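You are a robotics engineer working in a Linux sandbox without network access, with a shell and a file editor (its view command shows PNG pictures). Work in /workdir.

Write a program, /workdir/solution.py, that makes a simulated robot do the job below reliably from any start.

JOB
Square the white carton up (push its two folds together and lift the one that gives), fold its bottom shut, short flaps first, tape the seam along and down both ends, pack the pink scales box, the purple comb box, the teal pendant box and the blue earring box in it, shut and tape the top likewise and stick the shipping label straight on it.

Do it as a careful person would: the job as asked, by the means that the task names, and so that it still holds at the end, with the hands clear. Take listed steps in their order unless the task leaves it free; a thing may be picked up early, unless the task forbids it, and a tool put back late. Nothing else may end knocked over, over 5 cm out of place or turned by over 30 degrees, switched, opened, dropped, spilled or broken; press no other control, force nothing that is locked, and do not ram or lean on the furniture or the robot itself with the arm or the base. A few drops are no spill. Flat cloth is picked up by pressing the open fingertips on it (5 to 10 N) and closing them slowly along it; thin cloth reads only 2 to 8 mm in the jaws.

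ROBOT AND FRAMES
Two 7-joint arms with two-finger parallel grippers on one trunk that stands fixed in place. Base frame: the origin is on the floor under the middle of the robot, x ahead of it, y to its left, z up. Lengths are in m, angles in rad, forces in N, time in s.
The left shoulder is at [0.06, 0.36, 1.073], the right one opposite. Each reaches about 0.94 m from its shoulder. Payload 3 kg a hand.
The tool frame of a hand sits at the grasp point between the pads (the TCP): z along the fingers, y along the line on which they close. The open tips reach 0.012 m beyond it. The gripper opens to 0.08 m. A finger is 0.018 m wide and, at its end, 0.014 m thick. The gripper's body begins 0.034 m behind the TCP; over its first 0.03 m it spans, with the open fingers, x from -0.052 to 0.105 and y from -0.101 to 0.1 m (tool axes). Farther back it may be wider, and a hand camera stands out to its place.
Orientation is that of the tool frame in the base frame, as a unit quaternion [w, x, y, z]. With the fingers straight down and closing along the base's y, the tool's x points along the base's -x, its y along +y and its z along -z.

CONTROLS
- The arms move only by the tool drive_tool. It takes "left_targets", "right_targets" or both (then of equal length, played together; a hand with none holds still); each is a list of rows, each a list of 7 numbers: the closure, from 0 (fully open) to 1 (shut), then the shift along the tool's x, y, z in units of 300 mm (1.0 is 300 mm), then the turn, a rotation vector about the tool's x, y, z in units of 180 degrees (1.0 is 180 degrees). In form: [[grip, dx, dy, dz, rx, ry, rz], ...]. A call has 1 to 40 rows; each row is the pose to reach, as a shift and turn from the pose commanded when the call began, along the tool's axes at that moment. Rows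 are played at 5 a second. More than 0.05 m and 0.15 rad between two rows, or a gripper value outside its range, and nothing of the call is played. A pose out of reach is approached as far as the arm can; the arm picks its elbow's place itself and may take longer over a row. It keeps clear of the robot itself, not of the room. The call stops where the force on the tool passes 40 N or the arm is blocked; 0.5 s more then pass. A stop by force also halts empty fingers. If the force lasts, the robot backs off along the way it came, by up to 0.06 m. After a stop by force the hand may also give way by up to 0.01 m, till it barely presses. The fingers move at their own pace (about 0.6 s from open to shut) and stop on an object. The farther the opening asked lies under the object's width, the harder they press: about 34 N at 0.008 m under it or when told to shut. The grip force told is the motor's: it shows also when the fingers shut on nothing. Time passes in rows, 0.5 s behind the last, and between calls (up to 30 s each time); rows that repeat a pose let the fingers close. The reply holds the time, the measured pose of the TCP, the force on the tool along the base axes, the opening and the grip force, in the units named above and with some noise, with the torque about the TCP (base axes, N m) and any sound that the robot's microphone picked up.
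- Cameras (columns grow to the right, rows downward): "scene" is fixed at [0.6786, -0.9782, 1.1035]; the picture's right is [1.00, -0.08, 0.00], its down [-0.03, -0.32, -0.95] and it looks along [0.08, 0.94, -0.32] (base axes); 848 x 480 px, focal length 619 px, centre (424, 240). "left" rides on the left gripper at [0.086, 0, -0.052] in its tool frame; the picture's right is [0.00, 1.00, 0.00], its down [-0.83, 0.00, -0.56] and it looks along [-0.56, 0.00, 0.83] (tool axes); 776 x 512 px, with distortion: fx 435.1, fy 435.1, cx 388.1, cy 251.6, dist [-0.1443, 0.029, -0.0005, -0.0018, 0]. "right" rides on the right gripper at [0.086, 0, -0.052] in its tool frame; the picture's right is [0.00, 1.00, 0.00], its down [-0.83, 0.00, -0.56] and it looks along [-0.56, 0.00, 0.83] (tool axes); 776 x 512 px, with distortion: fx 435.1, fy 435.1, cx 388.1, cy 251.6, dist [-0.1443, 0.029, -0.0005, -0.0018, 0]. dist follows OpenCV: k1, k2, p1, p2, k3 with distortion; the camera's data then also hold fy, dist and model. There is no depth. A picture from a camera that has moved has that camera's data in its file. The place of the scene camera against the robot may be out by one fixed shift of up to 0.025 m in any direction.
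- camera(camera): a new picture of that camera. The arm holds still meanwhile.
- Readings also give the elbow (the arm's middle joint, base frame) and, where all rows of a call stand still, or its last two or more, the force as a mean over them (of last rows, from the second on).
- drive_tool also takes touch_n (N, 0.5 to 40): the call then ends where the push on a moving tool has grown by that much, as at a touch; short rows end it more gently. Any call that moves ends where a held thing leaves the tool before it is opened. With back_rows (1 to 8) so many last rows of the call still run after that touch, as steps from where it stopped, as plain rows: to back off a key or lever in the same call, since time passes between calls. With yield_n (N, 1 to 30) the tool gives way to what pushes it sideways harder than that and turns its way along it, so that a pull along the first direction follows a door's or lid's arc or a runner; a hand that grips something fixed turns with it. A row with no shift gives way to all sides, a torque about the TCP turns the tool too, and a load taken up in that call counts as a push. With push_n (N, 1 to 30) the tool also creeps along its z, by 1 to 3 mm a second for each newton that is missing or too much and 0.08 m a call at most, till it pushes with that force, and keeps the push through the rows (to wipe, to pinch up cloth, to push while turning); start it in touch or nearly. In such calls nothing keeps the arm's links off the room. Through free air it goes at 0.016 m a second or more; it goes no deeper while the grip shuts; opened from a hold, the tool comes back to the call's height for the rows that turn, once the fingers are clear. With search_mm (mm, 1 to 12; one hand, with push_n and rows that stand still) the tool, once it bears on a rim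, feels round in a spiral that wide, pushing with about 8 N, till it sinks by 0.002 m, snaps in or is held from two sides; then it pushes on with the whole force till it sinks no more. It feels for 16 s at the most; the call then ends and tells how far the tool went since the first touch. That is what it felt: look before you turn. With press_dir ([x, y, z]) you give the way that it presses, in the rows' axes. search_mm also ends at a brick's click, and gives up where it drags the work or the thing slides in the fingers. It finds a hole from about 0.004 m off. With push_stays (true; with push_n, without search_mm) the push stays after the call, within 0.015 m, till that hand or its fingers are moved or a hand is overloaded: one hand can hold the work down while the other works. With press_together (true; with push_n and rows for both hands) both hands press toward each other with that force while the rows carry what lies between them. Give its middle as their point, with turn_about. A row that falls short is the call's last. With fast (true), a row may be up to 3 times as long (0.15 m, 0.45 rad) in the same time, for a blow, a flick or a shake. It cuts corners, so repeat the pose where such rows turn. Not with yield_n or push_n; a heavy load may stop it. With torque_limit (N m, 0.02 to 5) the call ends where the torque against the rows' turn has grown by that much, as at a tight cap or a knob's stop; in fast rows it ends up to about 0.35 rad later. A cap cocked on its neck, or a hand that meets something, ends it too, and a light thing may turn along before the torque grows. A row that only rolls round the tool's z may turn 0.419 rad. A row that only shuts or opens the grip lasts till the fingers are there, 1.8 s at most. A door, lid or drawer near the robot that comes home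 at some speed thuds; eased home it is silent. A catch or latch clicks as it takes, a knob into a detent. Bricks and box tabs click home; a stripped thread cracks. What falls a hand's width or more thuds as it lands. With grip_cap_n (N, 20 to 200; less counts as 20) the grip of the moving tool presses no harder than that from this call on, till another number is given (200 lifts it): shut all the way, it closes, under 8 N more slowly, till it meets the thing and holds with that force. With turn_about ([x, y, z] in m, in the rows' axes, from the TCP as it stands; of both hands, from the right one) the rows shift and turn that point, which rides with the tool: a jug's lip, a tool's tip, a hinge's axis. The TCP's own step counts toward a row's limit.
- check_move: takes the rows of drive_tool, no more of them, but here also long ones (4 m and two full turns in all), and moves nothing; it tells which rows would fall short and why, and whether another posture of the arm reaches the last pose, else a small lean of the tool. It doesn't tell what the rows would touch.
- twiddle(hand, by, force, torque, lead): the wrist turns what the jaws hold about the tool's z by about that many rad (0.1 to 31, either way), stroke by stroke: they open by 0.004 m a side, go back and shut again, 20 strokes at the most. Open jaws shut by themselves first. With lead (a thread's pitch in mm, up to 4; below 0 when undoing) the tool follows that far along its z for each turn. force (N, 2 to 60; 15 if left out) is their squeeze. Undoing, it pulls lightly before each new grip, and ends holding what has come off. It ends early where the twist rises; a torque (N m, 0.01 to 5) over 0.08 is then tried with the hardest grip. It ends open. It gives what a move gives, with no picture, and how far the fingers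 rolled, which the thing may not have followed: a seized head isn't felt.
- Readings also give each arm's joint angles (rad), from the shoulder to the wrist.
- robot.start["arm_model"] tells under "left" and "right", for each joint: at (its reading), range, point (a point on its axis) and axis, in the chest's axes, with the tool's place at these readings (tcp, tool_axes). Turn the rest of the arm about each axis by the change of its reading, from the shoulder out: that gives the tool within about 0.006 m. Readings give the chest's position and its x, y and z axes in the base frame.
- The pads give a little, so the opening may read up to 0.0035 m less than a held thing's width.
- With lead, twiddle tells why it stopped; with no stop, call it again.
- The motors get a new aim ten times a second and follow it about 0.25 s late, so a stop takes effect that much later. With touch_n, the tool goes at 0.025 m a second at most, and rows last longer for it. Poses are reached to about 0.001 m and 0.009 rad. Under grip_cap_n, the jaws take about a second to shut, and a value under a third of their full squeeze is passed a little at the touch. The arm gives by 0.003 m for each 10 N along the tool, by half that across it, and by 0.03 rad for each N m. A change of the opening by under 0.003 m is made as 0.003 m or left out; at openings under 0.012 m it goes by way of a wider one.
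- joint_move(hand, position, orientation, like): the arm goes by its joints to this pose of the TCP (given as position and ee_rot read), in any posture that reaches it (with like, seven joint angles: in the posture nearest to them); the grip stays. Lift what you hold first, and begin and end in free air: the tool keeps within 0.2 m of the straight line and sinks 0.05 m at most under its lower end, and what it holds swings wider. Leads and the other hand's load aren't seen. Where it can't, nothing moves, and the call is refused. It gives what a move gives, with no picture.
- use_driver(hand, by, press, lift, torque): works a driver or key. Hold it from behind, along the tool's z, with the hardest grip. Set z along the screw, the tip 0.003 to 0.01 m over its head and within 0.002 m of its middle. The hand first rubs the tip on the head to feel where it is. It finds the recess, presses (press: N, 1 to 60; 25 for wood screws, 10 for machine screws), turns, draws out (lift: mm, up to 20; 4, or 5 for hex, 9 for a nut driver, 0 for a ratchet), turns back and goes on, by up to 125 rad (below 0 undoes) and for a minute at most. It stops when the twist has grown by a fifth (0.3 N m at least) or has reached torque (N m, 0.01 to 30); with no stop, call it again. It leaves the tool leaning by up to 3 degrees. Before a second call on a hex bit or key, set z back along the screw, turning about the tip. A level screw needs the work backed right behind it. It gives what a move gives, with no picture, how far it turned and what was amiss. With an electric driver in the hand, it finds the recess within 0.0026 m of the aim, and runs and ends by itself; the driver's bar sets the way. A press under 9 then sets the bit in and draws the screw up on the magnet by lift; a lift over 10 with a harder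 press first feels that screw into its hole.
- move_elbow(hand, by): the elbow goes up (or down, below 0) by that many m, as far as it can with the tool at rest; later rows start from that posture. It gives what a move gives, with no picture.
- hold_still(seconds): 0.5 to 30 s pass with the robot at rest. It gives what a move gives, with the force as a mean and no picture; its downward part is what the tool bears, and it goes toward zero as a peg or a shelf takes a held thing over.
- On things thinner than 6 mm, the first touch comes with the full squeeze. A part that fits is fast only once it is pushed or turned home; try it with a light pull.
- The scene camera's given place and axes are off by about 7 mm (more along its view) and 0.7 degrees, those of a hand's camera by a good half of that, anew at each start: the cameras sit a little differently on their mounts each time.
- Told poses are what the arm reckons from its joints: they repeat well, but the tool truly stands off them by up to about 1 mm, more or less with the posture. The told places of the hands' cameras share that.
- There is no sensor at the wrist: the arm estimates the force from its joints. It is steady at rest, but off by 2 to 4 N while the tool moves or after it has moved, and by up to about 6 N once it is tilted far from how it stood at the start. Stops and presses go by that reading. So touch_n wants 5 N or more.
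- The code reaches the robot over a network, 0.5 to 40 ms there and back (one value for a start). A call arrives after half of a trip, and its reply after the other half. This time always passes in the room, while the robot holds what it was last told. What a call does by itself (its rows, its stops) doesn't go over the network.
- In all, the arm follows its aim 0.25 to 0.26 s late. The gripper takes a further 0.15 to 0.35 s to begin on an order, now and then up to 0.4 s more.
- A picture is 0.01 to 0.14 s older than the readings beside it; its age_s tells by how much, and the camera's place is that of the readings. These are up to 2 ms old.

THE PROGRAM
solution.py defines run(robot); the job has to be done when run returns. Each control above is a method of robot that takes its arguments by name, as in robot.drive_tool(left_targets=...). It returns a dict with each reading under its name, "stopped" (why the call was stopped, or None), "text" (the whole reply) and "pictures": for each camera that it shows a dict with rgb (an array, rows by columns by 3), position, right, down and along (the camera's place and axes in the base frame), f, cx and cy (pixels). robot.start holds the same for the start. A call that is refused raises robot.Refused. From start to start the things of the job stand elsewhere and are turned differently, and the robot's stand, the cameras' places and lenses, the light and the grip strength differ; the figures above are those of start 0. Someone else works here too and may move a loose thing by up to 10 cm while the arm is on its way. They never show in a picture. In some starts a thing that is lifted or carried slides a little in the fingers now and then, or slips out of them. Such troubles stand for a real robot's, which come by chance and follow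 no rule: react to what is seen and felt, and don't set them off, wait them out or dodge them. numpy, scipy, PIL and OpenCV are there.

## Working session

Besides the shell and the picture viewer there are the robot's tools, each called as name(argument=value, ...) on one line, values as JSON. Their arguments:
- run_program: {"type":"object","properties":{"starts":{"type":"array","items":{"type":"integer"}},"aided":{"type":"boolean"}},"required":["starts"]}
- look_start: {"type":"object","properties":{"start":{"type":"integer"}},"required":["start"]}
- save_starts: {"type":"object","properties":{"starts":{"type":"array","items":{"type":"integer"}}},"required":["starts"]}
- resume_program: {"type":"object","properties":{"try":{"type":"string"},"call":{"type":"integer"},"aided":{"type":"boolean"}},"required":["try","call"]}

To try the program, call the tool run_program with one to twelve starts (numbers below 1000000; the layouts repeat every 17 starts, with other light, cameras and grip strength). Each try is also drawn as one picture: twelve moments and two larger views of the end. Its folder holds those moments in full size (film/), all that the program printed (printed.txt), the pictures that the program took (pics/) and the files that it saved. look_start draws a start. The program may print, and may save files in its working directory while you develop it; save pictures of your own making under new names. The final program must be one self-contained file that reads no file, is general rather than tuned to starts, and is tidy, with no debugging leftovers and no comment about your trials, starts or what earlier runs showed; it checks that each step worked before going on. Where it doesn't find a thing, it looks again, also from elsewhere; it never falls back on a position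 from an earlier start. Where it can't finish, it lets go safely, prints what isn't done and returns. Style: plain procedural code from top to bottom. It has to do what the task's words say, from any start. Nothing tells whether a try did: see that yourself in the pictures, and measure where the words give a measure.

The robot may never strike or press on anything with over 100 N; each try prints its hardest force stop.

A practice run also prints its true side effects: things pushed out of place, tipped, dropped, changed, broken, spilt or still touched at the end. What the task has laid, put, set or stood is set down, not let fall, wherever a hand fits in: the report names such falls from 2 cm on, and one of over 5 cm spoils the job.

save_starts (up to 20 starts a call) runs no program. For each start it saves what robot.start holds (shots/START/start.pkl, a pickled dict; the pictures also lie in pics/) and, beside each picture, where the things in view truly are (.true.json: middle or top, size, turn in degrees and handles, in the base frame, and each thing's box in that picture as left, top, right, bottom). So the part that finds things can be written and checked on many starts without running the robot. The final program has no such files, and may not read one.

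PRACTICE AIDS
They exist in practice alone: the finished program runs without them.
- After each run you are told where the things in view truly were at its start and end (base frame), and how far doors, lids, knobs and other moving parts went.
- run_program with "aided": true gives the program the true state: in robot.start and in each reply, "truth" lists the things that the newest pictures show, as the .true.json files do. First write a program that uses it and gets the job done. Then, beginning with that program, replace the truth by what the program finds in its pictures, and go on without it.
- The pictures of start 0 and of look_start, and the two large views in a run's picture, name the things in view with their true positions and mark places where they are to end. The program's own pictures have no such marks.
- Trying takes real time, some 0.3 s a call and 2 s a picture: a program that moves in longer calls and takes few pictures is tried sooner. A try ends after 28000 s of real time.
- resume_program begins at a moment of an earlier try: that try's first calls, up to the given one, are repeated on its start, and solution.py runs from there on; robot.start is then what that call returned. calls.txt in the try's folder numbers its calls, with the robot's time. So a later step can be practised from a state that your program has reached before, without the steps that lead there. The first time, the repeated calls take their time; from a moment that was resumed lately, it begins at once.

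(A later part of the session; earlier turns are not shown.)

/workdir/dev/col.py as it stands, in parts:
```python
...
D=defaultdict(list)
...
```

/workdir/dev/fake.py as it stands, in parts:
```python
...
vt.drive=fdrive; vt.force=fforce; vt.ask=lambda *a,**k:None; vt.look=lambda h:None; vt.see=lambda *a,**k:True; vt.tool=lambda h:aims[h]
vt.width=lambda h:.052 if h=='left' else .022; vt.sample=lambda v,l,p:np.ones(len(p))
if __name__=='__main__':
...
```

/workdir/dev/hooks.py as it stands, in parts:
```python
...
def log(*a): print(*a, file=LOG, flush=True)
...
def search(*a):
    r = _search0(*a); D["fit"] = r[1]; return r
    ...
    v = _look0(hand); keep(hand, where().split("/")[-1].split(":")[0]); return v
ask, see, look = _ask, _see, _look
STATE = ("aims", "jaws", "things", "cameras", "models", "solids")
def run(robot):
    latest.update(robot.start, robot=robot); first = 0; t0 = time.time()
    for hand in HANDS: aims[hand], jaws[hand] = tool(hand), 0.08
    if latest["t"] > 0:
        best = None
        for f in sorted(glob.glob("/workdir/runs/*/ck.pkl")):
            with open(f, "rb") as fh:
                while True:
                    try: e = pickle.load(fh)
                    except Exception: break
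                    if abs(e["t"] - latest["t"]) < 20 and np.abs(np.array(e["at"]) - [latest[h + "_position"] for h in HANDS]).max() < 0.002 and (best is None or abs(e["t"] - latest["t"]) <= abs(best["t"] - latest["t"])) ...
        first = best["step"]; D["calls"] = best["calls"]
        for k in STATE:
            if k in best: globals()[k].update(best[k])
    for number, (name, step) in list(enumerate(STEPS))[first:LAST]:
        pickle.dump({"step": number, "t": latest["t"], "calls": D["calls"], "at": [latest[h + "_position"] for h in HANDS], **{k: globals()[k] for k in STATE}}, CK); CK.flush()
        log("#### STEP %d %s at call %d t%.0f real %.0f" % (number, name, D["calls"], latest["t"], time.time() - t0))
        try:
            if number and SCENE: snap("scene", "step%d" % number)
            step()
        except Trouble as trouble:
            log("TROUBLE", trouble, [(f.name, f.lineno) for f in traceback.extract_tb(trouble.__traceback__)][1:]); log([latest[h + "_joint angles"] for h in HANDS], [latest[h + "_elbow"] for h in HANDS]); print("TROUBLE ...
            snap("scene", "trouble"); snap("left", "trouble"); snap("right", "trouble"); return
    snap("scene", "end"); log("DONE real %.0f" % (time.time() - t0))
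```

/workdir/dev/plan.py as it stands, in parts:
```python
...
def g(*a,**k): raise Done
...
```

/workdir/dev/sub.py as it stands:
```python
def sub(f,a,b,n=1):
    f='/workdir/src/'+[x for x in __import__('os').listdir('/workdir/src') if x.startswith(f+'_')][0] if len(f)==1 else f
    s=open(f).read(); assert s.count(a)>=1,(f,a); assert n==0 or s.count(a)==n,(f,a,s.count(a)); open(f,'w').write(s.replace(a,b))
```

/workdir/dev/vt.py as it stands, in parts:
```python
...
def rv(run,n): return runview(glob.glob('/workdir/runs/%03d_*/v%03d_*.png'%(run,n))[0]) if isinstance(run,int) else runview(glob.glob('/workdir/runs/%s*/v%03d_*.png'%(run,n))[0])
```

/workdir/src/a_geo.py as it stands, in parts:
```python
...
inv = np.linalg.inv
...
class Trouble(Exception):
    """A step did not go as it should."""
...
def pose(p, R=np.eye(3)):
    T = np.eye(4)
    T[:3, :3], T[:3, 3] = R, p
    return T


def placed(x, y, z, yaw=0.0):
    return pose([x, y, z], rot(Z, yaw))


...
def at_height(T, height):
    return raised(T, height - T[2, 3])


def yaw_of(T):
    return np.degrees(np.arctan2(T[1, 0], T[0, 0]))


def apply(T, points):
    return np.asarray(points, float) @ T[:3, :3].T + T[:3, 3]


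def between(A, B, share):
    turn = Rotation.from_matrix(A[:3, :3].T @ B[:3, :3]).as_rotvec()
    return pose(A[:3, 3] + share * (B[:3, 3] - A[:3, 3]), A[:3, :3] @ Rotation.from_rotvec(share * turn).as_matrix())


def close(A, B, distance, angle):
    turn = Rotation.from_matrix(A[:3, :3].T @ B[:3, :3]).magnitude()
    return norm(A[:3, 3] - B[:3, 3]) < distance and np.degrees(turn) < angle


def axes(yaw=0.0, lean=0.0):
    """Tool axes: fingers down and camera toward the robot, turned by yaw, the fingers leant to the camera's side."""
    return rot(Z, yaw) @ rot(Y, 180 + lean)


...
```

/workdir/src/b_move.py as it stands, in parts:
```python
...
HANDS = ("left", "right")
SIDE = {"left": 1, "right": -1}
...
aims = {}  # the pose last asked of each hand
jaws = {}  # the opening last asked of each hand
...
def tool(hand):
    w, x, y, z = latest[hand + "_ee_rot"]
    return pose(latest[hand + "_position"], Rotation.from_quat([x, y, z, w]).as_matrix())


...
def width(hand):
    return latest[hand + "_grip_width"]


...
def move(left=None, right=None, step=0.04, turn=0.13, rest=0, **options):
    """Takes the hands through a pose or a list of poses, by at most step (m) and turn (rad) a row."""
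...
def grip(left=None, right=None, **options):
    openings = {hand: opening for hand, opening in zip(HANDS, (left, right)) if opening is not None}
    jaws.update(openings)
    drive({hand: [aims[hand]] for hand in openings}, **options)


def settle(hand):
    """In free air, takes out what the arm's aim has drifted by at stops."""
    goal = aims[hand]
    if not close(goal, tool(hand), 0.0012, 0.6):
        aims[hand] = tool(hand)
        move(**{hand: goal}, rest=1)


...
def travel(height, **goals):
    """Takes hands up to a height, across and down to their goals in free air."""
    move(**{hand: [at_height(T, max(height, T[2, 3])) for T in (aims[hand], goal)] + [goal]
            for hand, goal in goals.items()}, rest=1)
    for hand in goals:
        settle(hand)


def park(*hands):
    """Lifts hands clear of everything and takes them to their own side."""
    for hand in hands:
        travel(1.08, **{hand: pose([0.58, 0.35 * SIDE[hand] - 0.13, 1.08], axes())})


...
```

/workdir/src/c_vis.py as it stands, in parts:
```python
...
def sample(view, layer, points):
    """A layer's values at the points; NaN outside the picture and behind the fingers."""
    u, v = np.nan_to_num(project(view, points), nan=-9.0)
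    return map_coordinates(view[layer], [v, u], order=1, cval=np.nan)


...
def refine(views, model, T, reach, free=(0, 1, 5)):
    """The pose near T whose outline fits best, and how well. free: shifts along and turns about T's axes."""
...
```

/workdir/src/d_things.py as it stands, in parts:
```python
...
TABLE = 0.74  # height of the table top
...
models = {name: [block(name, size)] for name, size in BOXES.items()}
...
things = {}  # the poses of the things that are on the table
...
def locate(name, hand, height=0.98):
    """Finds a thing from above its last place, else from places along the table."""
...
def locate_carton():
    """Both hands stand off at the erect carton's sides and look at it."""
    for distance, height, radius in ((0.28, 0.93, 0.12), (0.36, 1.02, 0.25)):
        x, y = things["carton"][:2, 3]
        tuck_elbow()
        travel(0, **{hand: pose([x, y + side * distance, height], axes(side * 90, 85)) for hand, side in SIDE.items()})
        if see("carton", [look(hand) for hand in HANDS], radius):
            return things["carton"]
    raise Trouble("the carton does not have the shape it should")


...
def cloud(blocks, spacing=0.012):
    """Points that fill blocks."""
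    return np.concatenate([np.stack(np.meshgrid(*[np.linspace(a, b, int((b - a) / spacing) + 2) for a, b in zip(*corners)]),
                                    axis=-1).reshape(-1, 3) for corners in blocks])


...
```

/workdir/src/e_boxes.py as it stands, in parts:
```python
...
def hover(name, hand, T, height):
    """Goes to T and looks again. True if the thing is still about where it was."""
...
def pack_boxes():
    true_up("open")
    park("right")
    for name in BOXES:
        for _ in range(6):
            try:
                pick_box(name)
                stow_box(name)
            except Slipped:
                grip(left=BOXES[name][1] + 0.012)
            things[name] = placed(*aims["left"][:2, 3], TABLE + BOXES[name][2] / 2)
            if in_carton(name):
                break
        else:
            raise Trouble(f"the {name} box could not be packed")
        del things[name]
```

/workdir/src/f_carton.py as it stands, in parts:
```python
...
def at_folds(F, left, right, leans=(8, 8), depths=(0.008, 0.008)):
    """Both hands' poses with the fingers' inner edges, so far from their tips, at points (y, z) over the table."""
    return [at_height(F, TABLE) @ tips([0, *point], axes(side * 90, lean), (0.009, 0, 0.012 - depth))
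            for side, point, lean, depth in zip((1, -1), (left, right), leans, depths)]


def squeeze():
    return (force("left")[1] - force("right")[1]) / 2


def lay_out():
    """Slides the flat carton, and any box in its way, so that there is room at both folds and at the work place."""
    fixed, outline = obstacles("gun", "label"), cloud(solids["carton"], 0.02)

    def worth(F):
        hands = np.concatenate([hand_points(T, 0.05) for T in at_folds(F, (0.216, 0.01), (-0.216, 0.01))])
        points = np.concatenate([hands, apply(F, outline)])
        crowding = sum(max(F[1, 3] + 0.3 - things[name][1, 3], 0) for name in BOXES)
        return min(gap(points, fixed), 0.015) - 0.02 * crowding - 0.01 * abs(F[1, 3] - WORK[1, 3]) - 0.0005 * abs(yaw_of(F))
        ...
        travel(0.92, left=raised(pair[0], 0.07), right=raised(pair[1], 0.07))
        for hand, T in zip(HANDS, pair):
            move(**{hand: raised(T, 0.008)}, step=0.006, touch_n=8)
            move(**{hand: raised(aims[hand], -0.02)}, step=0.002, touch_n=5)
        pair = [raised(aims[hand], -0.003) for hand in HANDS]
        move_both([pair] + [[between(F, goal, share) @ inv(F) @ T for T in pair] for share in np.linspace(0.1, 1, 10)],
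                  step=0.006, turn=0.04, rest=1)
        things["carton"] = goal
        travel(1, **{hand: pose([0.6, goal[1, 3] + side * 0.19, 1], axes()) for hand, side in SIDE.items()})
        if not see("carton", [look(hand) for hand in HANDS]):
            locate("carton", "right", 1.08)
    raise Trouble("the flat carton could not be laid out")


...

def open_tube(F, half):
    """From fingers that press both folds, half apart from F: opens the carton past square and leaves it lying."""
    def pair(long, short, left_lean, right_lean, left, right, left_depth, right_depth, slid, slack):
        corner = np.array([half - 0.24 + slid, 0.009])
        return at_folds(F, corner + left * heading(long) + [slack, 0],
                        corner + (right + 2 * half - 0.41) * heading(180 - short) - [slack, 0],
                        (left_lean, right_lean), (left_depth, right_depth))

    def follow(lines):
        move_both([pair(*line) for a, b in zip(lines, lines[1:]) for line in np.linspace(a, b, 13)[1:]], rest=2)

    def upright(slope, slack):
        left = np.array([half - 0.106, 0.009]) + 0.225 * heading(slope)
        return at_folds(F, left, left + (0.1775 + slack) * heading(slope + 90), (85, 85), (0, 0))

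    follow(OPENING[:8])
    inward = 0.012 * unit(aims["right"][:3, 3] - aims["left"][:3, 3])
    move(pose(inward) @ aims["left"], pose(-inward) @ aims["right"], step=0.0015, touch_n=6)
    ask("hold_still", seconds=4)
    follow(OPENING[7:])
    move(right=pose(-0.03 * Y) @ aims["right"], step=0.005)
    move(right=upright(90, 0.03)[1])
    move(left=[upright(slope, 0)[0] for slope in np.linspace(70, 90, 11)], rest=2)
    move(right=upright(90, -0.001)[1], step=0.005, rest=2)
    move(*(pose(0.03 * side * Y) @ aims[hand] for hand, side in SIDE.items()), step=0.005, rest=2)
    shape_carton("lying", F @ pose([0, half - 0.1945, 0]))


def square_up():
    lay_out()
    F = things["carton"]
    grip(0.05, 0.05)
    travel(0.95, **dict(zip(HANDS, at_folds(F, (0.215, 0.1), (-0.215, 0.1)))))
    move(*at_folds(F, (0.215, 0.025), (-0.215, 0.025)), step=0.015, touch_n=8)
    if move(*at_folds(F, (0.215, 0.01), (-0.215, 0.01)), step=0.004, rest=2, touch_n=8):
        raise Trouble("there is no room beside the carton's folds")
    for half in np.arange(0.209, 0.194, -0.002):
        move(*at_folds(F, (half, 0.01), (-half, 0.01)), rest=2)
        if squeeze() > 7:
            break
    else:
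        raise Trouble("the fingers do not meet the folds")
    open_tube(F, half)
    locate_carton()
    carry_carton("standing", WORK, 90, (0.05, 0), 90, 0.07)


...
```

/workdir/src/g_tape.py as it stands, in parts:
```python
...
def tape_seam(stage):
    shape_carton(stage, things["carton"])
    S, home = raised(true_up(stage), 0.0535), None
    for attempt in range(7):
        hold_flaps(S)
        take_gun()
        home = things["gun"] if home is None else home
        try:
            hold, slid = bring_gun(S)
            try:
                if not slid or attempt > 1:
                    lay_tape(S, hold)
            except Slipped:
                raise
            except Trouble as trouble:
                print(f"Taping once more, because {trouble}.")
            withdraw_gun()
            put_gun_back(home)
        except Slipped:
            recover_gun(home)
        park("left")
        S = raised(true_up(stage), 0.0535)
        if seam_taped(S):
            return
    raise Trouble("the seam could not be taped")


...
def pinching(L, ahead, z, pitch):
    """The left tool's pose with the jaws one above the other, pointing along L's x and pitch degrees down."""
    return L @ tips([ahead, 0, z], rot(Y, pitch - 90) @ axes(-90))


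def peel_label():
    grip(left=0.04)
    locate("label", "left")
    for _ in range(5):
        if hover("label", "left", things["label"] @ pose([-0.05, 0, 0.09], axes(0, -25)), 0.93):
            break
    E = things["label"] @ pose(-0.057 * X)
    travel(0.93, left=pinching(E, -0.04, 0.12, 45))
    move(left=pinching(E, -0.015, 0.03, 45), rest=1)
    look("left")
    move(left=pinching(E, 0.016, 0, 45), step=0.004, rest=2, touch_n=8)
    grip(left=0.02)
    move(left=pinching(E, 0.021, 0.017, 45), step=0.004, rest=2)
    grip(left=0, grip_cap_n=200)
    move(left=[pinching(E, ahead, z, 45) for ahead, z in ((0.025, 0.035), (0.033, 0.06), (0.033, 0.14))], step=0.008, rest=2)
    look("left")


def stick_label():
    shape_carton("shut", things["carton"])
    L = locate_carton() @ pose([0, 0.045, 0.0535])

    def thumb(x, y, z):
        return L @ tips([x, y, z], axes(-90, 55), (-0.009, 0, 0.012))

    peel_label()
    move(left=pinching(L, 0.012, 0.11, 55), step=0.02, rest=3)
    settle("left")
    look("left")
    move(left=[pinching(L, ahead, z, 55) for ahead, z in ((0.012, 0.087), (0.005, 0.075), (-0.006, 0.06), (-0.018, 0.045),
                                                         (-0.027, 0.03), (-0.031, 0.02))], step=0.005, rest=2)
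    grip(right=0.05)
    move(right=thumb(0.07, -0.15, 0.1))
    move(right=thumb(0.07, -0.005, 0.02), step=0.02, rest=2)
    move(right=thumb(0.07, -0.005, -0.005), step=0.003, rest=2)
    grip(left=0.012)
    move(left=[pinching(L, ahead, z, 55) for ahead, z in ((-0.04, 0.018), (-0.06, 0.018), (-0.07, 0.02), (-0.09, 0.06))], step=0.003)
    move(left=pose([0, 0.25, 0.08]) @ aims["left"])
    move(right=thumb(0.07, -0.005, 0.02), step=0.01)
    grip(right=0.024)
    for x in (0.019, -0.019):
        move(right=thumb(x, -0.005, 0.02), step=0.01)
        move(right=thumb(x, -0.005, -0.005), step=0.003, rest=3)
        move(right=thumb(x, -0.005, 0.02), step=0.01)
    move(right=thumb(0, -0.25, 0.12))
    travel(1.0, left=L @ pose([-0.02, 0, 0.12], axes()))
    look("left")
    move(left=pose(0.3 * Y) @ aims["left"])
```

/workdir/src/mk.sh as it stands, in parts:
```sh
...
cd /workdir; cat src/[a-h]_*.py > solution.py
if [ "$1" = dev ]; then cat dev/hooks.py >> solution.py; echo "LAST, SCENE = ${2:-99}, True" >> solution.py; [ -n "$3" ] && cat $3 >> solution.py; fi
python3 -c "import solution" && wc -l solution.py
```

```bash
cd /workdir && PYTHONPATH=dev python3 - <<'E'
from sub import sub
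sub('d','''        if see("carton", [look(hand) for hand in HANDS], radius):
            return things["carton"]
''','''        views = [look(hand) for hand in HANDS]
        rough, _ = search(views, models["carton"], things["carton"][:3, 3], radius, np.arange(-45, 45, 9), 0.012)
        (left, left_fit), (right, right_fit) = (refine([view], models["carton"], rough, 0.01) for view in views)
        if min(left_fit, right_fit) > 0.4 and close(left, right, 0.035, 8):
            things["carton"] = between(left, right, 0.5)
            return things["carton"]
''')
s=open('src/f_carton.py').read()
a=s.index('def square_up'); b=s.index('    open_tube(F, half)\n    locate')
s=s[:a]+'''def press_folds():
    """Brings the fingers against both folds of the flat carton. Returns its pose and the folds' distance from its middle."""
    for _ in range(4):
        lay_out()
        F = things["carton"]
        grip(0.05, 0.05)
        travel(0.95, **dict(zip(HANDS, at_folds(F, (0.215, 0.07), (-0.215, 0.07)))))
        see("carton", [look(hand) for hand in HANDS])
        if close(F, things["carton"], 0.012, 4):
            if not (move(*at_folds(F, (0.215, 0.025), (-0.215, 0.025)), step=0.015, touch_n=8)
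                    or move(*at_folds(F, (0.215, 0.01), (-0.215, 0.01)), step=0.004, rest=2, touch_n=8)):
                for half in np.arange(0.209, 0.194, -0.002):
                    move(*at_folds(F, (half, 0.01), (-half, 0.01)), rest=2)
                    if squeeze() > 7:
                        return F, half
        locate_flat()
    raise Trouble("the fingers do not meet the carton's folds")


def square_up():
    F, half = press_folds()
'''+s[b:]
open('src/f_carton.py','w').write(s)
sub('f','''        travel(1, **{hand: pose([0.6, goal[1, 3] + side * 0.19, 1], axes()) for hand, side in SIDE.items()})
        if not see("carton", [look(hand) for hand in HANDS]):
            locate("carton", "right", 1.08)
''','''        locate_flat()
''')
sub('f','''def lay_out():''','''def locate_flat():
    y = things["carton"][1, 3]
    travel(1, **{hand: pose([0.6, y + side * 0.19, 1], axes()) for hand, side in SIDE.items()})
    if not see("carton", [look(hand) for hand in HANDS]):
        park("left")
        locate("carton", "right", 1.08)


def lay_out():''')
s=open('src/g_tape.py').read()
a=s.index('def peel_label'); b=s.index('def stick_label')
s=s[:a]+'''def peel_label():
    """Pinches the end of the label that overhangs the feeder and lifts the label off."""
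    for _ in range(5):
        grip(left=0.04, grip_cap_n=200)
        locate("label", "left")
        if not hover("label", "left", things["label"] @ pose([-0.05, 0, 0.09], axes(0, -25)), 0.93):
            continue
        E = things["label"] @ pose(-0.057 * X)
        travel(0.93, left=pinching(E, -0.04, 0.12, 45))
        move(left=pinching(E, -0.015, 0.03, 45), rest=1)
        move(left=pinching(E, 0.016, 0, 45), step=0.004, rest=2, touch_n=8)
        grip(left=0.02)
        move(left=pinching(E, 0.021, 0.017, 45), step=0.004, rest=2)
        grip(left=0)
        move(left=[pinching(E, ahead, z, 45) for ahead, z in ((0.025, 0.035), (0.033, 0.06), (0.033, 0.14))], step=0.008, rest=2)
        if np.nanmean(sample(look("left"), "paper", apply(E, cloud([([0.04, -0.03, 0], [0.07, 0.03, 0])])))) < 0.4:
            return
    raise Trouble("the label does not come off the feeder")


def label_stuck(L):
    """Looks from above for the label's print at L."""
    travel(1.0, left=L @ pose([-0.03, 0, 0.12], axes()))
    light = sample(look("left"), "light", apply(L, cloud([([-0.055, -0.03, 0], [0.055, 0.03, 0])], 0.001)))
    return np.mean(light < np.nanmedian(light) - 0.3) > 0.03


'''+s[b:]
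open('src/g_tape.py','w').write(s)
sub('g','''    settle("left")
    look("left")
''','''    settle("left")
''')
sub('g','''    travel(1.0, left=L @ pose([-0.02, 0, 0.12], axes()))
    look("left")
    move(left=pose(0.3 * Y) @ aims["left"])
''','''    park("right")
    stuck = label_stuck(L)
    park("left")
    if not stuck:
        raise Trouble("the label is not on the carton")
''')
sub('g','pose([0, 0.045, 0.0535])','pose([0, 0.0445, 0.0535])')
sub('h','''def run(robot):''','''def let_go():
    """Sets down what a hand still holds, and lifts both hands clear."""
    for hand in HANDS:
        try:
            if jaws[hand] == 0 and width(hand) > 0.01:
                move(**{hand: at_height(aims[hand], TABLE + 0.02)}, step=0.005, touch_n=6)
                grip(**{hand: width(hand) + 0.015})
            move(**{hand: aims[hand] @ pose(-0.04 * Z)}, step=0.01)
            park(hand)
        except Trouble as trouble:
            print(f"The {hand} hand is not clear, because {trouble}.")


def run(robot):''')
sub('h','''        except Trouble as trouble:
            print(f"Stopped''','''        except Trouble as trouble:
            let_go()
            print(f"Stopped''')
sub('dev/hooks.py','''ask, see, look = _ask, _see, _look''','''_lc0 = locate_carton
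def locate_carton():
    K = _lc0(); T = D["T"]; log("   carton seen", K[:2, 3].round(4), "%.1f" % yaw_of(K)); return K
_sh0 = see_handle
def see_handle():
    r = _sh0(); g = D["T"].get("teal tape gun"); log("   handle", (r[0][:3, 3] * 1000).round(), r[0][2, 0].round(3), "plate %.0f" % (r[1] * 1000), g and (apply(inv(tool("right")), g["centre"]) * 1000).round()); return r
ask, see, look = _ask, _see, _look''')
E
cd dev; python3 - <<'E'
from vt import *
v=rv(53,48); L=placed(.638,-.102,.8455)
light = sample(v, "light", apply(L, cloud([([-0.055, -0.03, 0], [0.055, 0.03, 0])], 0.001))); print(np.mean(light < np.nanmedian(light) - 0.3))
light = sample(v, "light", apply(L@pose([0,-.1,0]), cloud([([-0.055, -0.02, 0], [0.055, 0.02, 0])], 0.001))); print(np.mean(light < np.nanmedian(light) - 0.3))
for n in (45,46):
    v=rv(53,n); E=v['things']['label']@pose(-.057*X); print(np.nanmean(sample(v, "paper", apply(E, cloud([([0.04, -0.03, 0], [0.07, 0.03, 0])])))))
E
cd ..; src/mk.sh dev; cd dev; sed -i 's/^vt.width=/vt.search=lambda v,m,p,*a:(things["carton"],1); vt.refine=lambda v,m,T,*a:(T,1); vt.see_handle=lambda:(np.eye(4),0); vt.label_stuck=lambda L:True; latest["left_elbow"]=[0,0,0]\nvt.width=/; s/vt.sample=lambda v,l,p:np.ones(len(p))/vt.sample=lambda v,l,p:np.ones(len(p))*(l!="paper")/' fake.py; python3 fake.py 0 3 11
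```

```text
0.1265841013824885
0.0
0.9989181614574164
0.0
1286 solution.py
layout 0
    HIT pick_box:119/drag_box:10 left carton 0.004 [-0.06 -0.06 -0.16] [ 0.547 -0.049  0.932]
layout 3
layout 11
```

run_program(starts=[0,3,6,8,11,13], aided=true)

```text
start 0: the program ran to its end; ended at 1015 s after 461 calls; force stops 0; side effects: none; picture: runs/059_start0/film.png
truly, at the start (base frame, m): white carton middle [0.72, -0.217, 0.742], turned -93.0 degrees; pink scales box middle [0.696, -0.006, 0.756], turned -88.0 degrees; white carton inside top [0.676, -0.215, 0.828], turned -93.0 degrees; purple comb box middle [0.782, 0.021, 0.752], turned -83.0 degrees; teal pendant box middle [0.607, 0.011, 0.754], turned -93.0 degrees; blue earring box middle [0.684, 0.168, 0.755], turned 101.0 degrees; shipping label middle [0.897, 0.11, 0.815], turned -62.0 degrees; white carton front bottom flap middle [0.627, -0.213, 0.742], turned to 0.0 degrees (shut 90.0, open 0.0); white carton left bottom flap middle [0.632, -0.178, 0.749], turned to 0.0 degrees (shut 90.0, open 0.0); white carton back bottom flap middle [0.619, -0.382, 0.752], turned to 0.0 degrees (shut 90.0, open 0.0); white carton right bottom flap middle [0.621, -0.418, 0.745], turned to -0.0 degrees (shut 90.0, open 0.0); white carton left wall middle [0.722, -0.182, 0.749], turned to 2.0 degrees (shut 90.0, open 0.0); white carton back wall middle [0.713, -0.387, 0.752], turned to 178.0 degrees (shut 90.0, open 0.0); white carton right wall middle [0.711, -0.422, 0.745], turned to 2.0 degrees (shut 90.0, open 0.0); white carton left top flap middle [0.812, -0.186, 0.749], turned to 0.0 degrees (shut 90.0, open 0.0); white carton front top flap middle [0.814, -0.221, 0.742],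 turned to 0.0 degrees (shut 90.0, open 0.0)
truly, at the end (base frame, m): white carton middle [0.641, -0.051, 0.792], turned 1.0 degrees; shipping label middle [0.645, -0.096, 0.846], turned -90.0 degrees; white carton back top flap middle [0.643, -0.181, 0.844], turned to 88.7 degrees (shut 90.0, open 0.0); white carton back wall middle [0.643, -0.224, 0.792], turned to 90.2 degrees (shut 90.0, open 0.0); white carton front top flap middle [0.641, -0.094, 0.844], turned to 88.8 degrees (shut 90.0, open 0.0); white carton left top flap middle [0.563, -0.139, 0.839], turned to 89.7 degrees (shut 90.0, open 0.0); teal tape gun middle [0.857, -0.553, 0.769], turned 4.0 degrees; white carton right top flap middle [0.721, -0.136, 0.839], turned to 89.7 degrees (shut 90.0, open 0.0)
truly, parts that move: white carton front bottom flap turns from 90 (shut) to 0 (open) degrees: 0 at the start, 0 to 90 on the way, 90 at the end; white carton left bottom flap turns from 90 (shut) to 0 (open) degrees: 0 at the start, 0 to 158.8 on the way, 89.7 at the end; white carton back bottom flap turns from 90 (shut) to 0 (open) degrees: 0 at the start, 0 to 90 on the way, 90 at the end; white carton right bottom flap turns from 90 (shut) to 0 (open) degrees: -0 at the start, -0.1 to 157.3 on the way, 89.7 at the end; white carton left wall turns from 90 (shut) to 0 (open) degrees: 2 at the start, 2 to 134.2 on the way, 89.8 at the end; white carton back wall turns from 90 (shut) to 0 (open) degrees: 178 at the start, 45.8 to 178 on the way, 90.2 at the end; white carton right wall turns from 90 (shut) to 0 (open) degrees: 2 at the start, 2 to 134.2 on the way, 89.9 at the end; white carton left top flap turns from 90 (shut) to 0 (open) degrees: 0 at the start, 0 to 157 on the way, 89.7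 at the end

start 3: the program ran to its end; ended at 295 s after 141 calls; force stops 1, the hardest at 40 N; side effects: parcel back bottom is still touched; parcel front bottom is still touched; picture: runs/059_start3/film.png
truly, at the start (base frame, m): white carton middle [0.704, -0.068, 0.742], turned -77.0 degrees; pink scales box middle [0.656, 0.133, 0.756], turned 73.0 degrees; white carton inside top [0.66, -0.078, 0.828], turned -77.0 degrees; purple comb box middle [0.778, 0.173, 0.752], turned -70.0 degrees; teal pendant box middle [0.65, 0.256, 0.754], turned -80.0 degrees; blue earring box middle [0.846, 0.347, 0.755], turned -12.0 degrees; shipping label middle [0.893, 0.134, 0.815], turned -108.0 degrees; white carton front bottom flap middle [0.612, -0.089, 0.742], turned to 0.0 degrees (shut 90.0, open 0.0); white carton left bottom flap middle [0.608, -0.054, 0.749], turned to 0.0 degrees (shut 90.0, open 0.0); white carton back bottom flap middle [0.65, -0.254, 0.752], turned to 0.0 degrees (shut 90.0, open 0.0); white carton left wall middle [0.696, -0.034, 0.749], turned to 2.0 degrees (shut 90.0, open 0.0); white carton back wall middle [0.742, -0.233, 0.752], turned to 178.0 degrees (shut 90.0, open 0.0); white carton right bottom flap middle [0.662, -0.288, 0.745], turned to -0.0 degrees (shut 90.0, open 0.0); white carton right wall middle [0.75, -0.268, 0.745], turned to 2.0 degrees (shut 90.0, open 0.0); white carton left top flap middle [0.783, -0.013, 0.749], turned to 0.0 degrees (shut 90.0, open 0.0); white carton front top flap middle [0.795, -0.047, 0.742], turned to 0.0 degrees (shut 90.0, open 0.0)
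truly, at the end (base frame, m): white carton middle [0.643, -0.054, 0.877], turned -179.0 degrees; pink scales box middle [0.676, 0.153, 0.756], turned 38.0 degrees; white carton inside top [0.645, -0.141, 0.921], turned -179.0 degrees; purple comb box middle [0.778, 0.173, 0.752], turned -70.0 degrees; teal pendant box middle [0.65, 0.256, 0.754], turned -80.0 degrees; blue earring box middle [0.846, 0.347, 0.755], turned -12.0 degrees; shipping label middle [0.893, 0.134, 0.815], turned -108.0 degrees; white carton right bottom flap middle [0.566, -0.143, 0.924], turned to 89.5 degrees (shut 90.0, open 0.0); white carton back bottom flap middle [0.645, -0.185, 0.931], turned to 85.7 degrees (shut 90.0, open 0.0); white carton front bottom flap middle [0.644, -0.097, 0.93], turned to 86.0 degrees (shut 90.0, open 0.0); white carton right wall middle [0.523, -0.144, 0.876], turned to 89.7 degrees (shut 90.0, open 0.0); white carton back wall middle [0.646, -0.228, 0.877], turned to 90.3 degrees (shut 90.0, open 0.0); white carton left bottom flap middle [0.723, -0.14, 0.924], turned to 89.5 degrees (shut 90.0, open 0.0); white carton right top flap middle [0.523, -0.143, 0.786], turned to 0.1 degrees (shut 90.0, open 0.0); white carton back top flap middle [0.646, -0.227, 0.783], turned to 0.9 degrees (shut 90.0, open 0.0); white carton left wall middle [0.766, -0.139, 0.878], turned to 89.7 degrees (shut 90.0, open 0.0)
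truly, parts that move: white carton front bottom flap turns from 90 (shut) to 0 (open) degrees: 0 at the start, 0 to 89 on the way, 86 at the end; white carton left bottom flap turns from 90 (shut) to 0 (open) degrees: 0 at the start, 0 to 162.8 on the way, 89.5 at the end; white carton back bottom flap turns from 90 (shut) to 0 (open) degrees: 0 at the start, -0.2 to 89.1 on the way, 85.7 at the end; white carton left wall turns from 90 (shut) to 0 (open) degrees: 2 at the start, 2 to 134.4 on the way, 89.7 at the end; white carton back wall turns from 90 (shut) to 0 (open) degrees: 178 at the start, 45.6 to 178 on the way, 90.3 at the end; white carton right bottom flap turns from 90 (shut) to 0 (open) degrees: -0 at the start, -0 to 154.7 on the way, 89.5 at the end; white carton right wall turns from 90 (shut) to 0 (open) degrees: 2 at the start, 2 to 134.4 on the way, 89.7 at the end; white carton left top flap turns from 90 (shut) to 0 (open) degrees: 0 at the start, 0 to 0.1 on the way, 0.1 at the end
Taping once more, because the tape does not take on the far end.
TROUBLE tape the bottom the arm stopped: stopped in row 10 (right hand): the force on the tool passed its limit at 40 N (the readings are from after the stop); the commanded pose is now the measured one

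start 6: the program ran to its end; ended at 571 s after 261 calls; force stops 0; side effects: none; picture: runs/059_start6/film.png
truly, at the start (base frame, m): white carton middle [0.716, -0.161, 0.742], turned -72.0 degrees; pink scales box middle [0.587, 0.134, 0.756], turned -123.0 degrees; white carton inside top [0.673, -0.175, 0.828], turned -72.0 degrees; purple comb box middle [0.715, 0.101, 0.752], turned -136.0 degrees; teal pendant box middle [0.576, 0.246, 0.754], turned 39.0 degrees; blue earring box middle [0.77, 0.283, 0.755], turned 155.0 degrees; shipping label middle [0.85, 0.099, 0.815], turned -79.0 degrees; white carton front bottom flap middle [0.626, -0.191, 0.742], turned to 0.0 degrees (shut 90.0, open 0.0); white carton left bottom flap middle [0.619, -0.156, 0.749], turned to 0.0 degrees (shut 90.0, open 0.0); white carton back bottom flap middle [0.68, -0.352, 0.752], turned to 0.0 degrees (shut 90.0, open 0.0); white carton right bottom flap middle [0.695, -0.384, 0.745], turned to -0.0 degrees (shut 90.0, open 0.0); white carton left wall middle [0.704, -0.128, 0.749], turned to 2.0 degrees (shut 90.0, open 0.0); white carton back wall middle [0.769, -0.322, 0.752], turned to 178.0 degrees (shut 90.0, open 0.0); white carton right wall middle [0.78, -0.356, 0.745], turned to 2.0 degrees (shut 90.0, open 0.0); label feeder middle [0.876, 0.104, 0.777], turned -79.0 degrees; white carton left top flap middle [0.79, -0.099, 0.749], turned to 0.0 degrees (shut 90.0, open 0.0)
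truly, at the end (base frame, m): white carton middle [0.643, -0.051, 0.876], turned -179.0 degrees; pink scales box middle [0.587, 0.134, 0.756], turned -123.0 degrees; white carton inside top [0.644, -0.137, 0.921], turned -179.0 degrees; purple comb box middle [0.715, 0.137, 0.752], turned -159.0 degrees; teal pendant box middle [0.576, 0.246, 0.754], turned 39.0 degrees; blue earring box middle [0.77, 0.283, 0.755], turned 155.0 degrees; shipping label middle [0.85, 0.099, 0.815], turned -79.0 degrees; white carton back wall middle [0.648, -0.224, 0.876], turned to 88.9 degrees (shut 90.0, open 0.0); teal tape gun middle [0.744, -0.555, 0.769], turned 14.0 degrees; white carton back bottom flap middle [0.648, -0.181, 0.927], turned to 90.0 degrees (shut 90.0, open 0.0); white carton back top flap middle [0.648, -0.224, 0.783], turned to 0.7 degrees (shut 90.0, open 0.0); white carton front bottom flap middle [0.643, -0.094, 0.927], turned to 90.3 degrees (shut 90.0, open 0.0); white carton left bottom flap middle [0.724, -0.138, 0.922], turned to 91.8 degrees (shut 90.0, open 0.0); white carton right bottom flap middle [0.567, -0.137, 0.923], turned to 90.0 degrees (shut 90.0, open 0.0); white carton right wall middle [0.524, -0.139, 0.876], turned to 91.1 degrees (shut 90.0, open 0.0); white carton left wall middle [0.767, -0.137, 0.876], turned to 91.1 degrees (shut 90.0, open 0.0)
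truly, parts that move: white carton front bottom flap turns from 90 (shut) to 0 (open) degrees: 0 at the start, 0 to 90.3 on the way, 90.3 at the end; white carton left bottom flap turns from 90 (shut) to 0 (open) degrees: 0 at the start, 0 to 162.6 on the way, 91.8 at the end; white carton back bottom flap turns from 90 (shut) to 0 (open) degrees: 0 at the start, 0 to 90.3 on the way, 90 at the end; white carton right bottom flap turns from 90 (shut) to 0 (open) degrees: -0 at the start, -0 to 156.3 on the way, 90 at the end; white carton left wall turns from 90 (shut) to 0 (open) degrees: 2 at the start, 2 to 134.9 on the way, 91.1 at the end; white carton back wall turns from 90 (shut) to 0 (open) degrees: 178 at the start, 45.1 to 178 on the way, 88.9 at the end; white carton right wall turns from 90 (shut) to 0 (open) degrees: 2 at the start, 2 to 134.9 on the way, 91.1 at the end; white carton left top flap turns from 90 (shut) to 0 (open) degrees: 0 at the start, 0 to 0.1 on the way, 0.1 at the end
Taping once more, because the tape does not take on the far end.
TROUBLE turn the carton over the arm stopped: stopped in row 14 (left hand): the arm was blocked (forearm on something outside); the commanded pose is now the measured one

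start 8: the program ran to its end; ended at 452 s after 206 calls; force stops 0; side effects: none; picture: runs/059_start8/film.png
truly, at the start (base frame, m): white carton middle [0.718, -0.184, 0.742], turned -95.0 degrees; pink scales box middle [0.653, 0.148, 0.756], turned -100.0 degrees; white carton inside top [0.673, -0.18, 0.828], turned -95.0 degrees; purple comb box middle [0.625, 0.032, 0.752], turned 15.0 degrees; teal pendant box middle [0.729, 0.29, 0.754], turned 44.0 degrees; blue earring box middle [0.768, 0.16, 0.755], turned -94.0 degrees; shipping label middle [0.75, 0.044, 0.815], turned -97.0 degrees; label feeder middle [0.775, 0.041, 0.777], turned -97.0 degrees; white carton left bottom flap middle [0.631, -0.141, 0.749], turned to 0.0 degrees (shut 90.0, open 0.0); white carton front bottom flap middle [0.624, -0.175, 0.742], turned to 0.0 degrees (shut 90.0, open 0.0); white carton back bottom flap middle [0.609, -0.345, 0.752], turned to 0.0 degrees (shut 90.0, open 0.0); white carton right bottom flap middle [0.61, -0.38, 0.745], turned to -0.0 degrees (shut 90.0, open 0.0); white carton left wall middle [0.721, -0.149, 0.749], turned to 2.0 degrees (shut 90.0, open 0.0); white carton back wall middle [0.703, -0.353, 0.752], turned to 178.0 degrees (shut 90.0, open 0.0); white carton right wall middle [0.7, -0.388, 0.745], turned to 2.0 degrees (shut 90.0, open 0.0)
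truly, at the end (base frame, m): white carton middle [0.64, -0.055, 0.876], turned -178.0 degrees; pink scales box middle [0.653, 0.148, 0.756], turned -100.0 degrees; purple comb box middle [0.625, 0.032, 0.752], turned 15.0 degrees; teal pendant box middle [0.729, 0.29, 0.754], turned 44.0 degrees; blue earring box middle [0.768, 0.16, 0.755], turned -94.0 degrees; shipping label middle [0.75, 0.044, 0.815], turned -97.0 degrees; teal tape gun middle [0.776, -0.588, 0.769], turned 22.0 degrees; white carton front bottom flap middle [0.641, -0.089, 0.953], turned to 52.5 degrees (shut 90.0, open 0.0); white carton back wall middle [0.646, -0.228, 0.876], turned to 90.3 degrees (shut 90.0, open 0.0); label feeder middle [0.775, 0.041, 0.777], turned -97.0 degrees; white carton front top flap middle [0.64, -0.055, 0.783], turned to 0.6 degrees (shut 90.0, open 0.0); white carton back bottom flap middle [0.645, -0.194, 0.954], turned to 52.1 degrees (shut 90.0, open 0.0); white carton right bottom flap middle [0.564, -0.145, 0.925], turned to 87.6 degrees (shut 90.0, open 0.0); white carton back top flap middle [0.646, -0.227, 0.783], turned to 1.2 degrees (shut 90.0, open 0.0); white carton right wall middle [0.521, -0.146, 0.876], turned to 89.7 degrees (shut 90.0, open 0.0); white carton left wall middle [0.765, -0.137, 0.876], turned to 89.7 degrees (shut 90.0, open 0.0)
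truly, parts that move: white carton left bottom flap turns from 90 (shut) to 0 (open) degrees: 0 at the start, 0 to 161.2 on the way, 87.7 at the end; white carton front bottom flap turns from 90 (shut) to 0 (open) degrees: 0 at the start, 0 to 90.3 on the way, 52.5 at the end; white carton back bottom flap turns from 90 (shut) to 0 (open) degrees: 0 at the start, -0.1 to 90.3 on the way, 52.1 at the end; white carton right bottom flap turns from 90 (shut) to 0 (open) degrees: -0 at the start, -0 to 158 on the way, 87.6 at the end; white carton left wall turns from 90 (shut) to 0 (open) degrees: 2 at the start, 2 to 134.3 on the way, 89.7 at the end; white carton back wall turns from 90 (shut) to 0 (open) degrees: 178 at the start, 45.7 to 178 on the way, 90.3 at the end; white carton right wall turns from 90 (shut) to 0 (open) degrees: 2 at the start, 2 to 134.3 on the way, 89.7 at the end; white carton right top flap turns from 90 (shut) to 0 (open) degrees: -0 at the start, -0 to -0 on the way, 0 at the end
Taping once more, because the tape does not take on the far end.
Taping once more, because the tape does not take on the far end.
TROUBLE tape the bottom the arm stopped: stopped in row 15 (left hand): the arm was blocked (forearm on something outside); the commanded pose is now the measured one

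start 11: the program ran to its end; ended at 354 s after 172 calls; force stops 0; side effects: none; picture: runs/059_start11/film.png
truly, at the start (base frame, m): white carton middle [0.712, -0.223, 0.742], turned -78.0 degrees; pink scales box middle [0.608, 0.025, 0.756], turned 180.0 degrees; white carton inside top [0.668, -0.232, 0.828], turned -78.0 degrees; purple comb box middle [0.762, 0.019, 0.752], turned 102.0 degrees; teal pendant box middle [0.609, 0.192, 0.754], turned 171.0 degrees; blue earring box middle [0.723, 0.165, 0.755], turned 167.0 degrees; shipping label middle [0.875, 0.052, 0.815], turned -106.0 degrees; white carton front bottom flap middle [0.62, -0.242, 0.742], turned to 0.0 degrees (shut 90.0, open 0.0); white carton left bottom flap middle [0.616, -0.207, 0.749], turned to 0.0 degrees (shut 90.0, open 0.0); white carton back bottom flap middle [0.654, -0.408, 0.752], turned to 0.0 degrees (shut 90.0, open 0.0); white carton right bottom flap middle [0.665, -0.442, 0.745], turned to -0.0 degrees (shut 90.0, open 0.0); label feeder middle [0.901, 0.045, 0.777], turned -106.0 degrees; white carton left wall middle [0.704, -0.189, 0.749], turned to 2.0 degrees (shut 90.0, open 0.0); white carton back wall middle [0.746, -0.389, 0.752], turned to 178.0 degrees (shut 90.0, open 0.0)
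truly, at the end (base frame, m): white carton middle [0.649, -0.051, 0.876], turned 180.0 degrees; pink scales box middle [0.608, 0.025, 0.756], turned 180.0 degrees; white carton inside top [0.649, -0.138, 0.921], turned 180.0 degrees; purple comb box middle [0.821, 0.216, 0.752], turned 74.0 degrees; teal pendant box middle [0.609, 0.192, 0.754], turned 171.0 degrees; blue earring box middle [0.723, 0.165, 0.755], turned 167.0 degrees; shipping label middle [0.875, 0.052, 0.815], turned -106.0 degrees; teal tape gun middle [0.724, -0.617, 0.769], turned -11.0 degrees; white carton front bottom flap middle [0.649, -0.085, 0.953], turned to 52.6 degrees (shut 90.0, open 0.0); white carton back wall middle [0.642, -0.225, 0.876], turned to 92.3 degrees (shut 90.0, open 0.0); white carton front top flap middle [0.649, -0.051, 0.783], turned to 0.6 degrees (shut 90.0, open 0.0); white carton right bottom flap middle [0.567, -0.139, 0.921], turned to 92.5 degrees (shut 90.0, open 0.0); white carton back bottom flap middle [0.642, -0.19, 0.953], turned to 52.5 degrees (shut 90.0, open 0.0); white carton back top flap middle [0.642, -0.223, 0.783], turned to 2.6 degrees (shut 90.0, open 0.0); white carton right wall middle [0.524, -0.138, 0.876], turned to 87.7 degrees (shut 90.0, open 0.0); white carton left wall middle [0.768, -0.138, 0.876], turned to 87.7 degrees (shut 90.0, open 0.0)
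truly, parts that move: white carton front bottom flap turns from 90 (shut) to 0 (open) degrees: 0 at the start, 0 to 89 on the way, 52.6 at the end; white carton left bottom flap turns from 90 (shut) to 0 (open) degrees: 0 at the start, 0 to 161.4 on the way, 88.8 at the end; white carton back bottom flap turns from 90 (shut) to 0 (open) degrees: 0 at the start, 0 to 88.8 on the way, 52.5 at the end; white carton right bottom flap turns from 90 (shut) to 0 (open) degrees: -0 at the start, -0 to 165.9 on the way, 92.5 at the end; white carton left wall turns from 90 (shut) to 0 (open) degrees: 2 at the start, 2 to 134.8 on the way, 87.7 at the end; white carton back wall turns from 90 (shut) to 0 (open) degrees: 178 at the start, 45.2 to 178 on the way, 92.3 at the end; white carton right wall turns from 90 (shut) to 0 (open) degrees: 2 at the start, 2 to 134.8 on the way, 87.7 at the end; white carton left top flap turns from 90 (shut) to 0 (open) degrees: 0 at the start, 0 to 0.1 on the way, 0.1 at the end
TROUBLE tape the bottom the arm stopped: stopped in row 13 (left hand): the arm was blocked (forearm on something outside); the commanded pose is now the measured one

start 13: the program ran to its end; ended at 235 s after 111 calls; force stops 0; side effects: none; picture: runs/059_start13/film.png
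truly, at the start (base frame, m): white carton middle [0.725, -0.165, 0.742], turned -90.0 degrees; pink scales box middle [0.59, 0.014, 0.756], turned 118.0 degrees; white carton inside top [0.68, -0.165, 0.828], turned -90.0 degrees; purple comb box middle [0.746, 0.038, 0.752], turned 99.0 degrees; teal pendant box middle [0.628, 0.268, 0.754], turned -136.0 degrees; blue earring box middle [0.609, 0.157, 0.755], turned -46.0 degrees; shipping label middle [0.83, 0.07, 0.815], turned -90.0 degrees; white carton back bottom flap middle [0.631, -0.335, 0.752], turned to 0.0 degrees (shut 90.0, open 0.0); white carton back wall middle [0.725, -0.335, 0.752], turned to 178.0 degrees (shut 90.0, open 0.0); white carton right bottom flap middle [0.635, -0.37, 0.745], turned to -0.0 degrees (shut 90.0, open 0.0); white carton front bottom flap middle [0.631, -0.165, 0.742], turned to 0.0 degrees (shut 90.0, open 0.0); white carton right wall middle [0.725, -0.371, 0.745], turned to 2.0 degrees (shut 90.0, open 0.0); white carton left bottom flap middle [0.635, -0.13, 0.749], turned to 0.0 degrees (shut 90.0, open 0.0); label feeder middle [0.856, 0.07, 0.777], turned -90.0 degrees; white carton left wall middle [0.725, -0.13, 0.749], turned to 2.0 degrees (shut 90.0, open 0.0); white carton back top flap middle [0.819, -0.335, 0.752], turned to 0.0 degrees (shut 90.0, open 0.0)
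truly, at the end (base frame, m): white carton middle [0.642, -0.055, 0.876], turned -179.0 degrees; pink scales box middle [0.61, 0.069, 0.756], turned 147.0 degrees; white carton inside top [0.644, -0.141, 0.921], turned -179.0 degrees; purple comb box middle [0.746, 0.038, 0.752], turned 99.0 degrees; teal pendant box middle [0.628, 0.268, 0.754], turned -136.0 degrees; blue earring box middle [0.609, 0.157, 0.755], turned -46.0 degrees; shipping label middle [0.83, 0.07, 0.815], turned -90.0 degrees; white carton back bottom flap middle [0.64, -0.225, 0.97], turned to 4.5 degrees (shut 90.0, open 0.0); white carton front bottom flap middle [0.642, -0.061, 0.97], turned to 7.8 degrees (shut 90.0, open 0.0); white carton left bottom flap middle [0.72, -0.138, 0.925], turned to 87.7 degrees (shut 90.0, open 0.0); white carton right bottom flap middle [0.562, -0.145, 0.927], turned to 85.4 degrees (shut 90.0, open 0.0); white carton back wall middle [0.64, -0.228, 0.876], turned to 92.0 degrees (shut 90.0, open 0.0); white carton right wall middle [0.519, -0.145, 0.876], turned to 88.0 degrees (shut 90.0, open 0.0); white carton left wall middle [0.763, -0.139, 0.876], turned to 88.0 degrees (shut 90.0, open 0.0); white carton back top flap middle [0.64, -0.228, 0.783], turned to 0.6 degrees (shut 90.0, open 0.0); white carton right top flap middle [0.52, -0.144, 0.787], turned to 0.4 degrees (shut 90.0, open 0.0)
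truly, parts that move: white carton back bottom flap turns from 90 (shut) to 0 (open) degrees: 0 at the start, -0.2 to 21.1 on the way, 4.5 at the end; white carton back wall turns from 90 (shut) to 0 (open) degrees: 178 at the start, 45.5 to 178 on the way, 92 at the end; white carton right bottom flap turns from 90 (shut) to 0 (open) degrees: -0 at the start, -0 to 153.5 on the way, 85.4 at the end; white carton front bottom flap turns from 90 (shut) to 0 (open) degrees: 0 at the start, 0 to 22.1 on the way, 7.8 at the end; white carton right wall turns from 90 (shut) to 0 (open) degrees: 2 at the start, 2 to 134.5 on the way, 88 at the end; white carton left bottom flap turns from 90 (shut) to 0 (open) degrees: 0 at the start, 0 to 162.9 on the way, 87.7 at the end; white carton left wall turns from 90 (shut) to 0 (open) degrees: 2 at the start, 2 to 134.5 on the way, 88 at the end; white carton back top flap turns from 90 (shut) to 0 (open) degrees: 0 at the start, -0.1 to 0.8 on the way, 0.6 at the end
TROUBLE fold the bottom shut the flaps do not fold down
```

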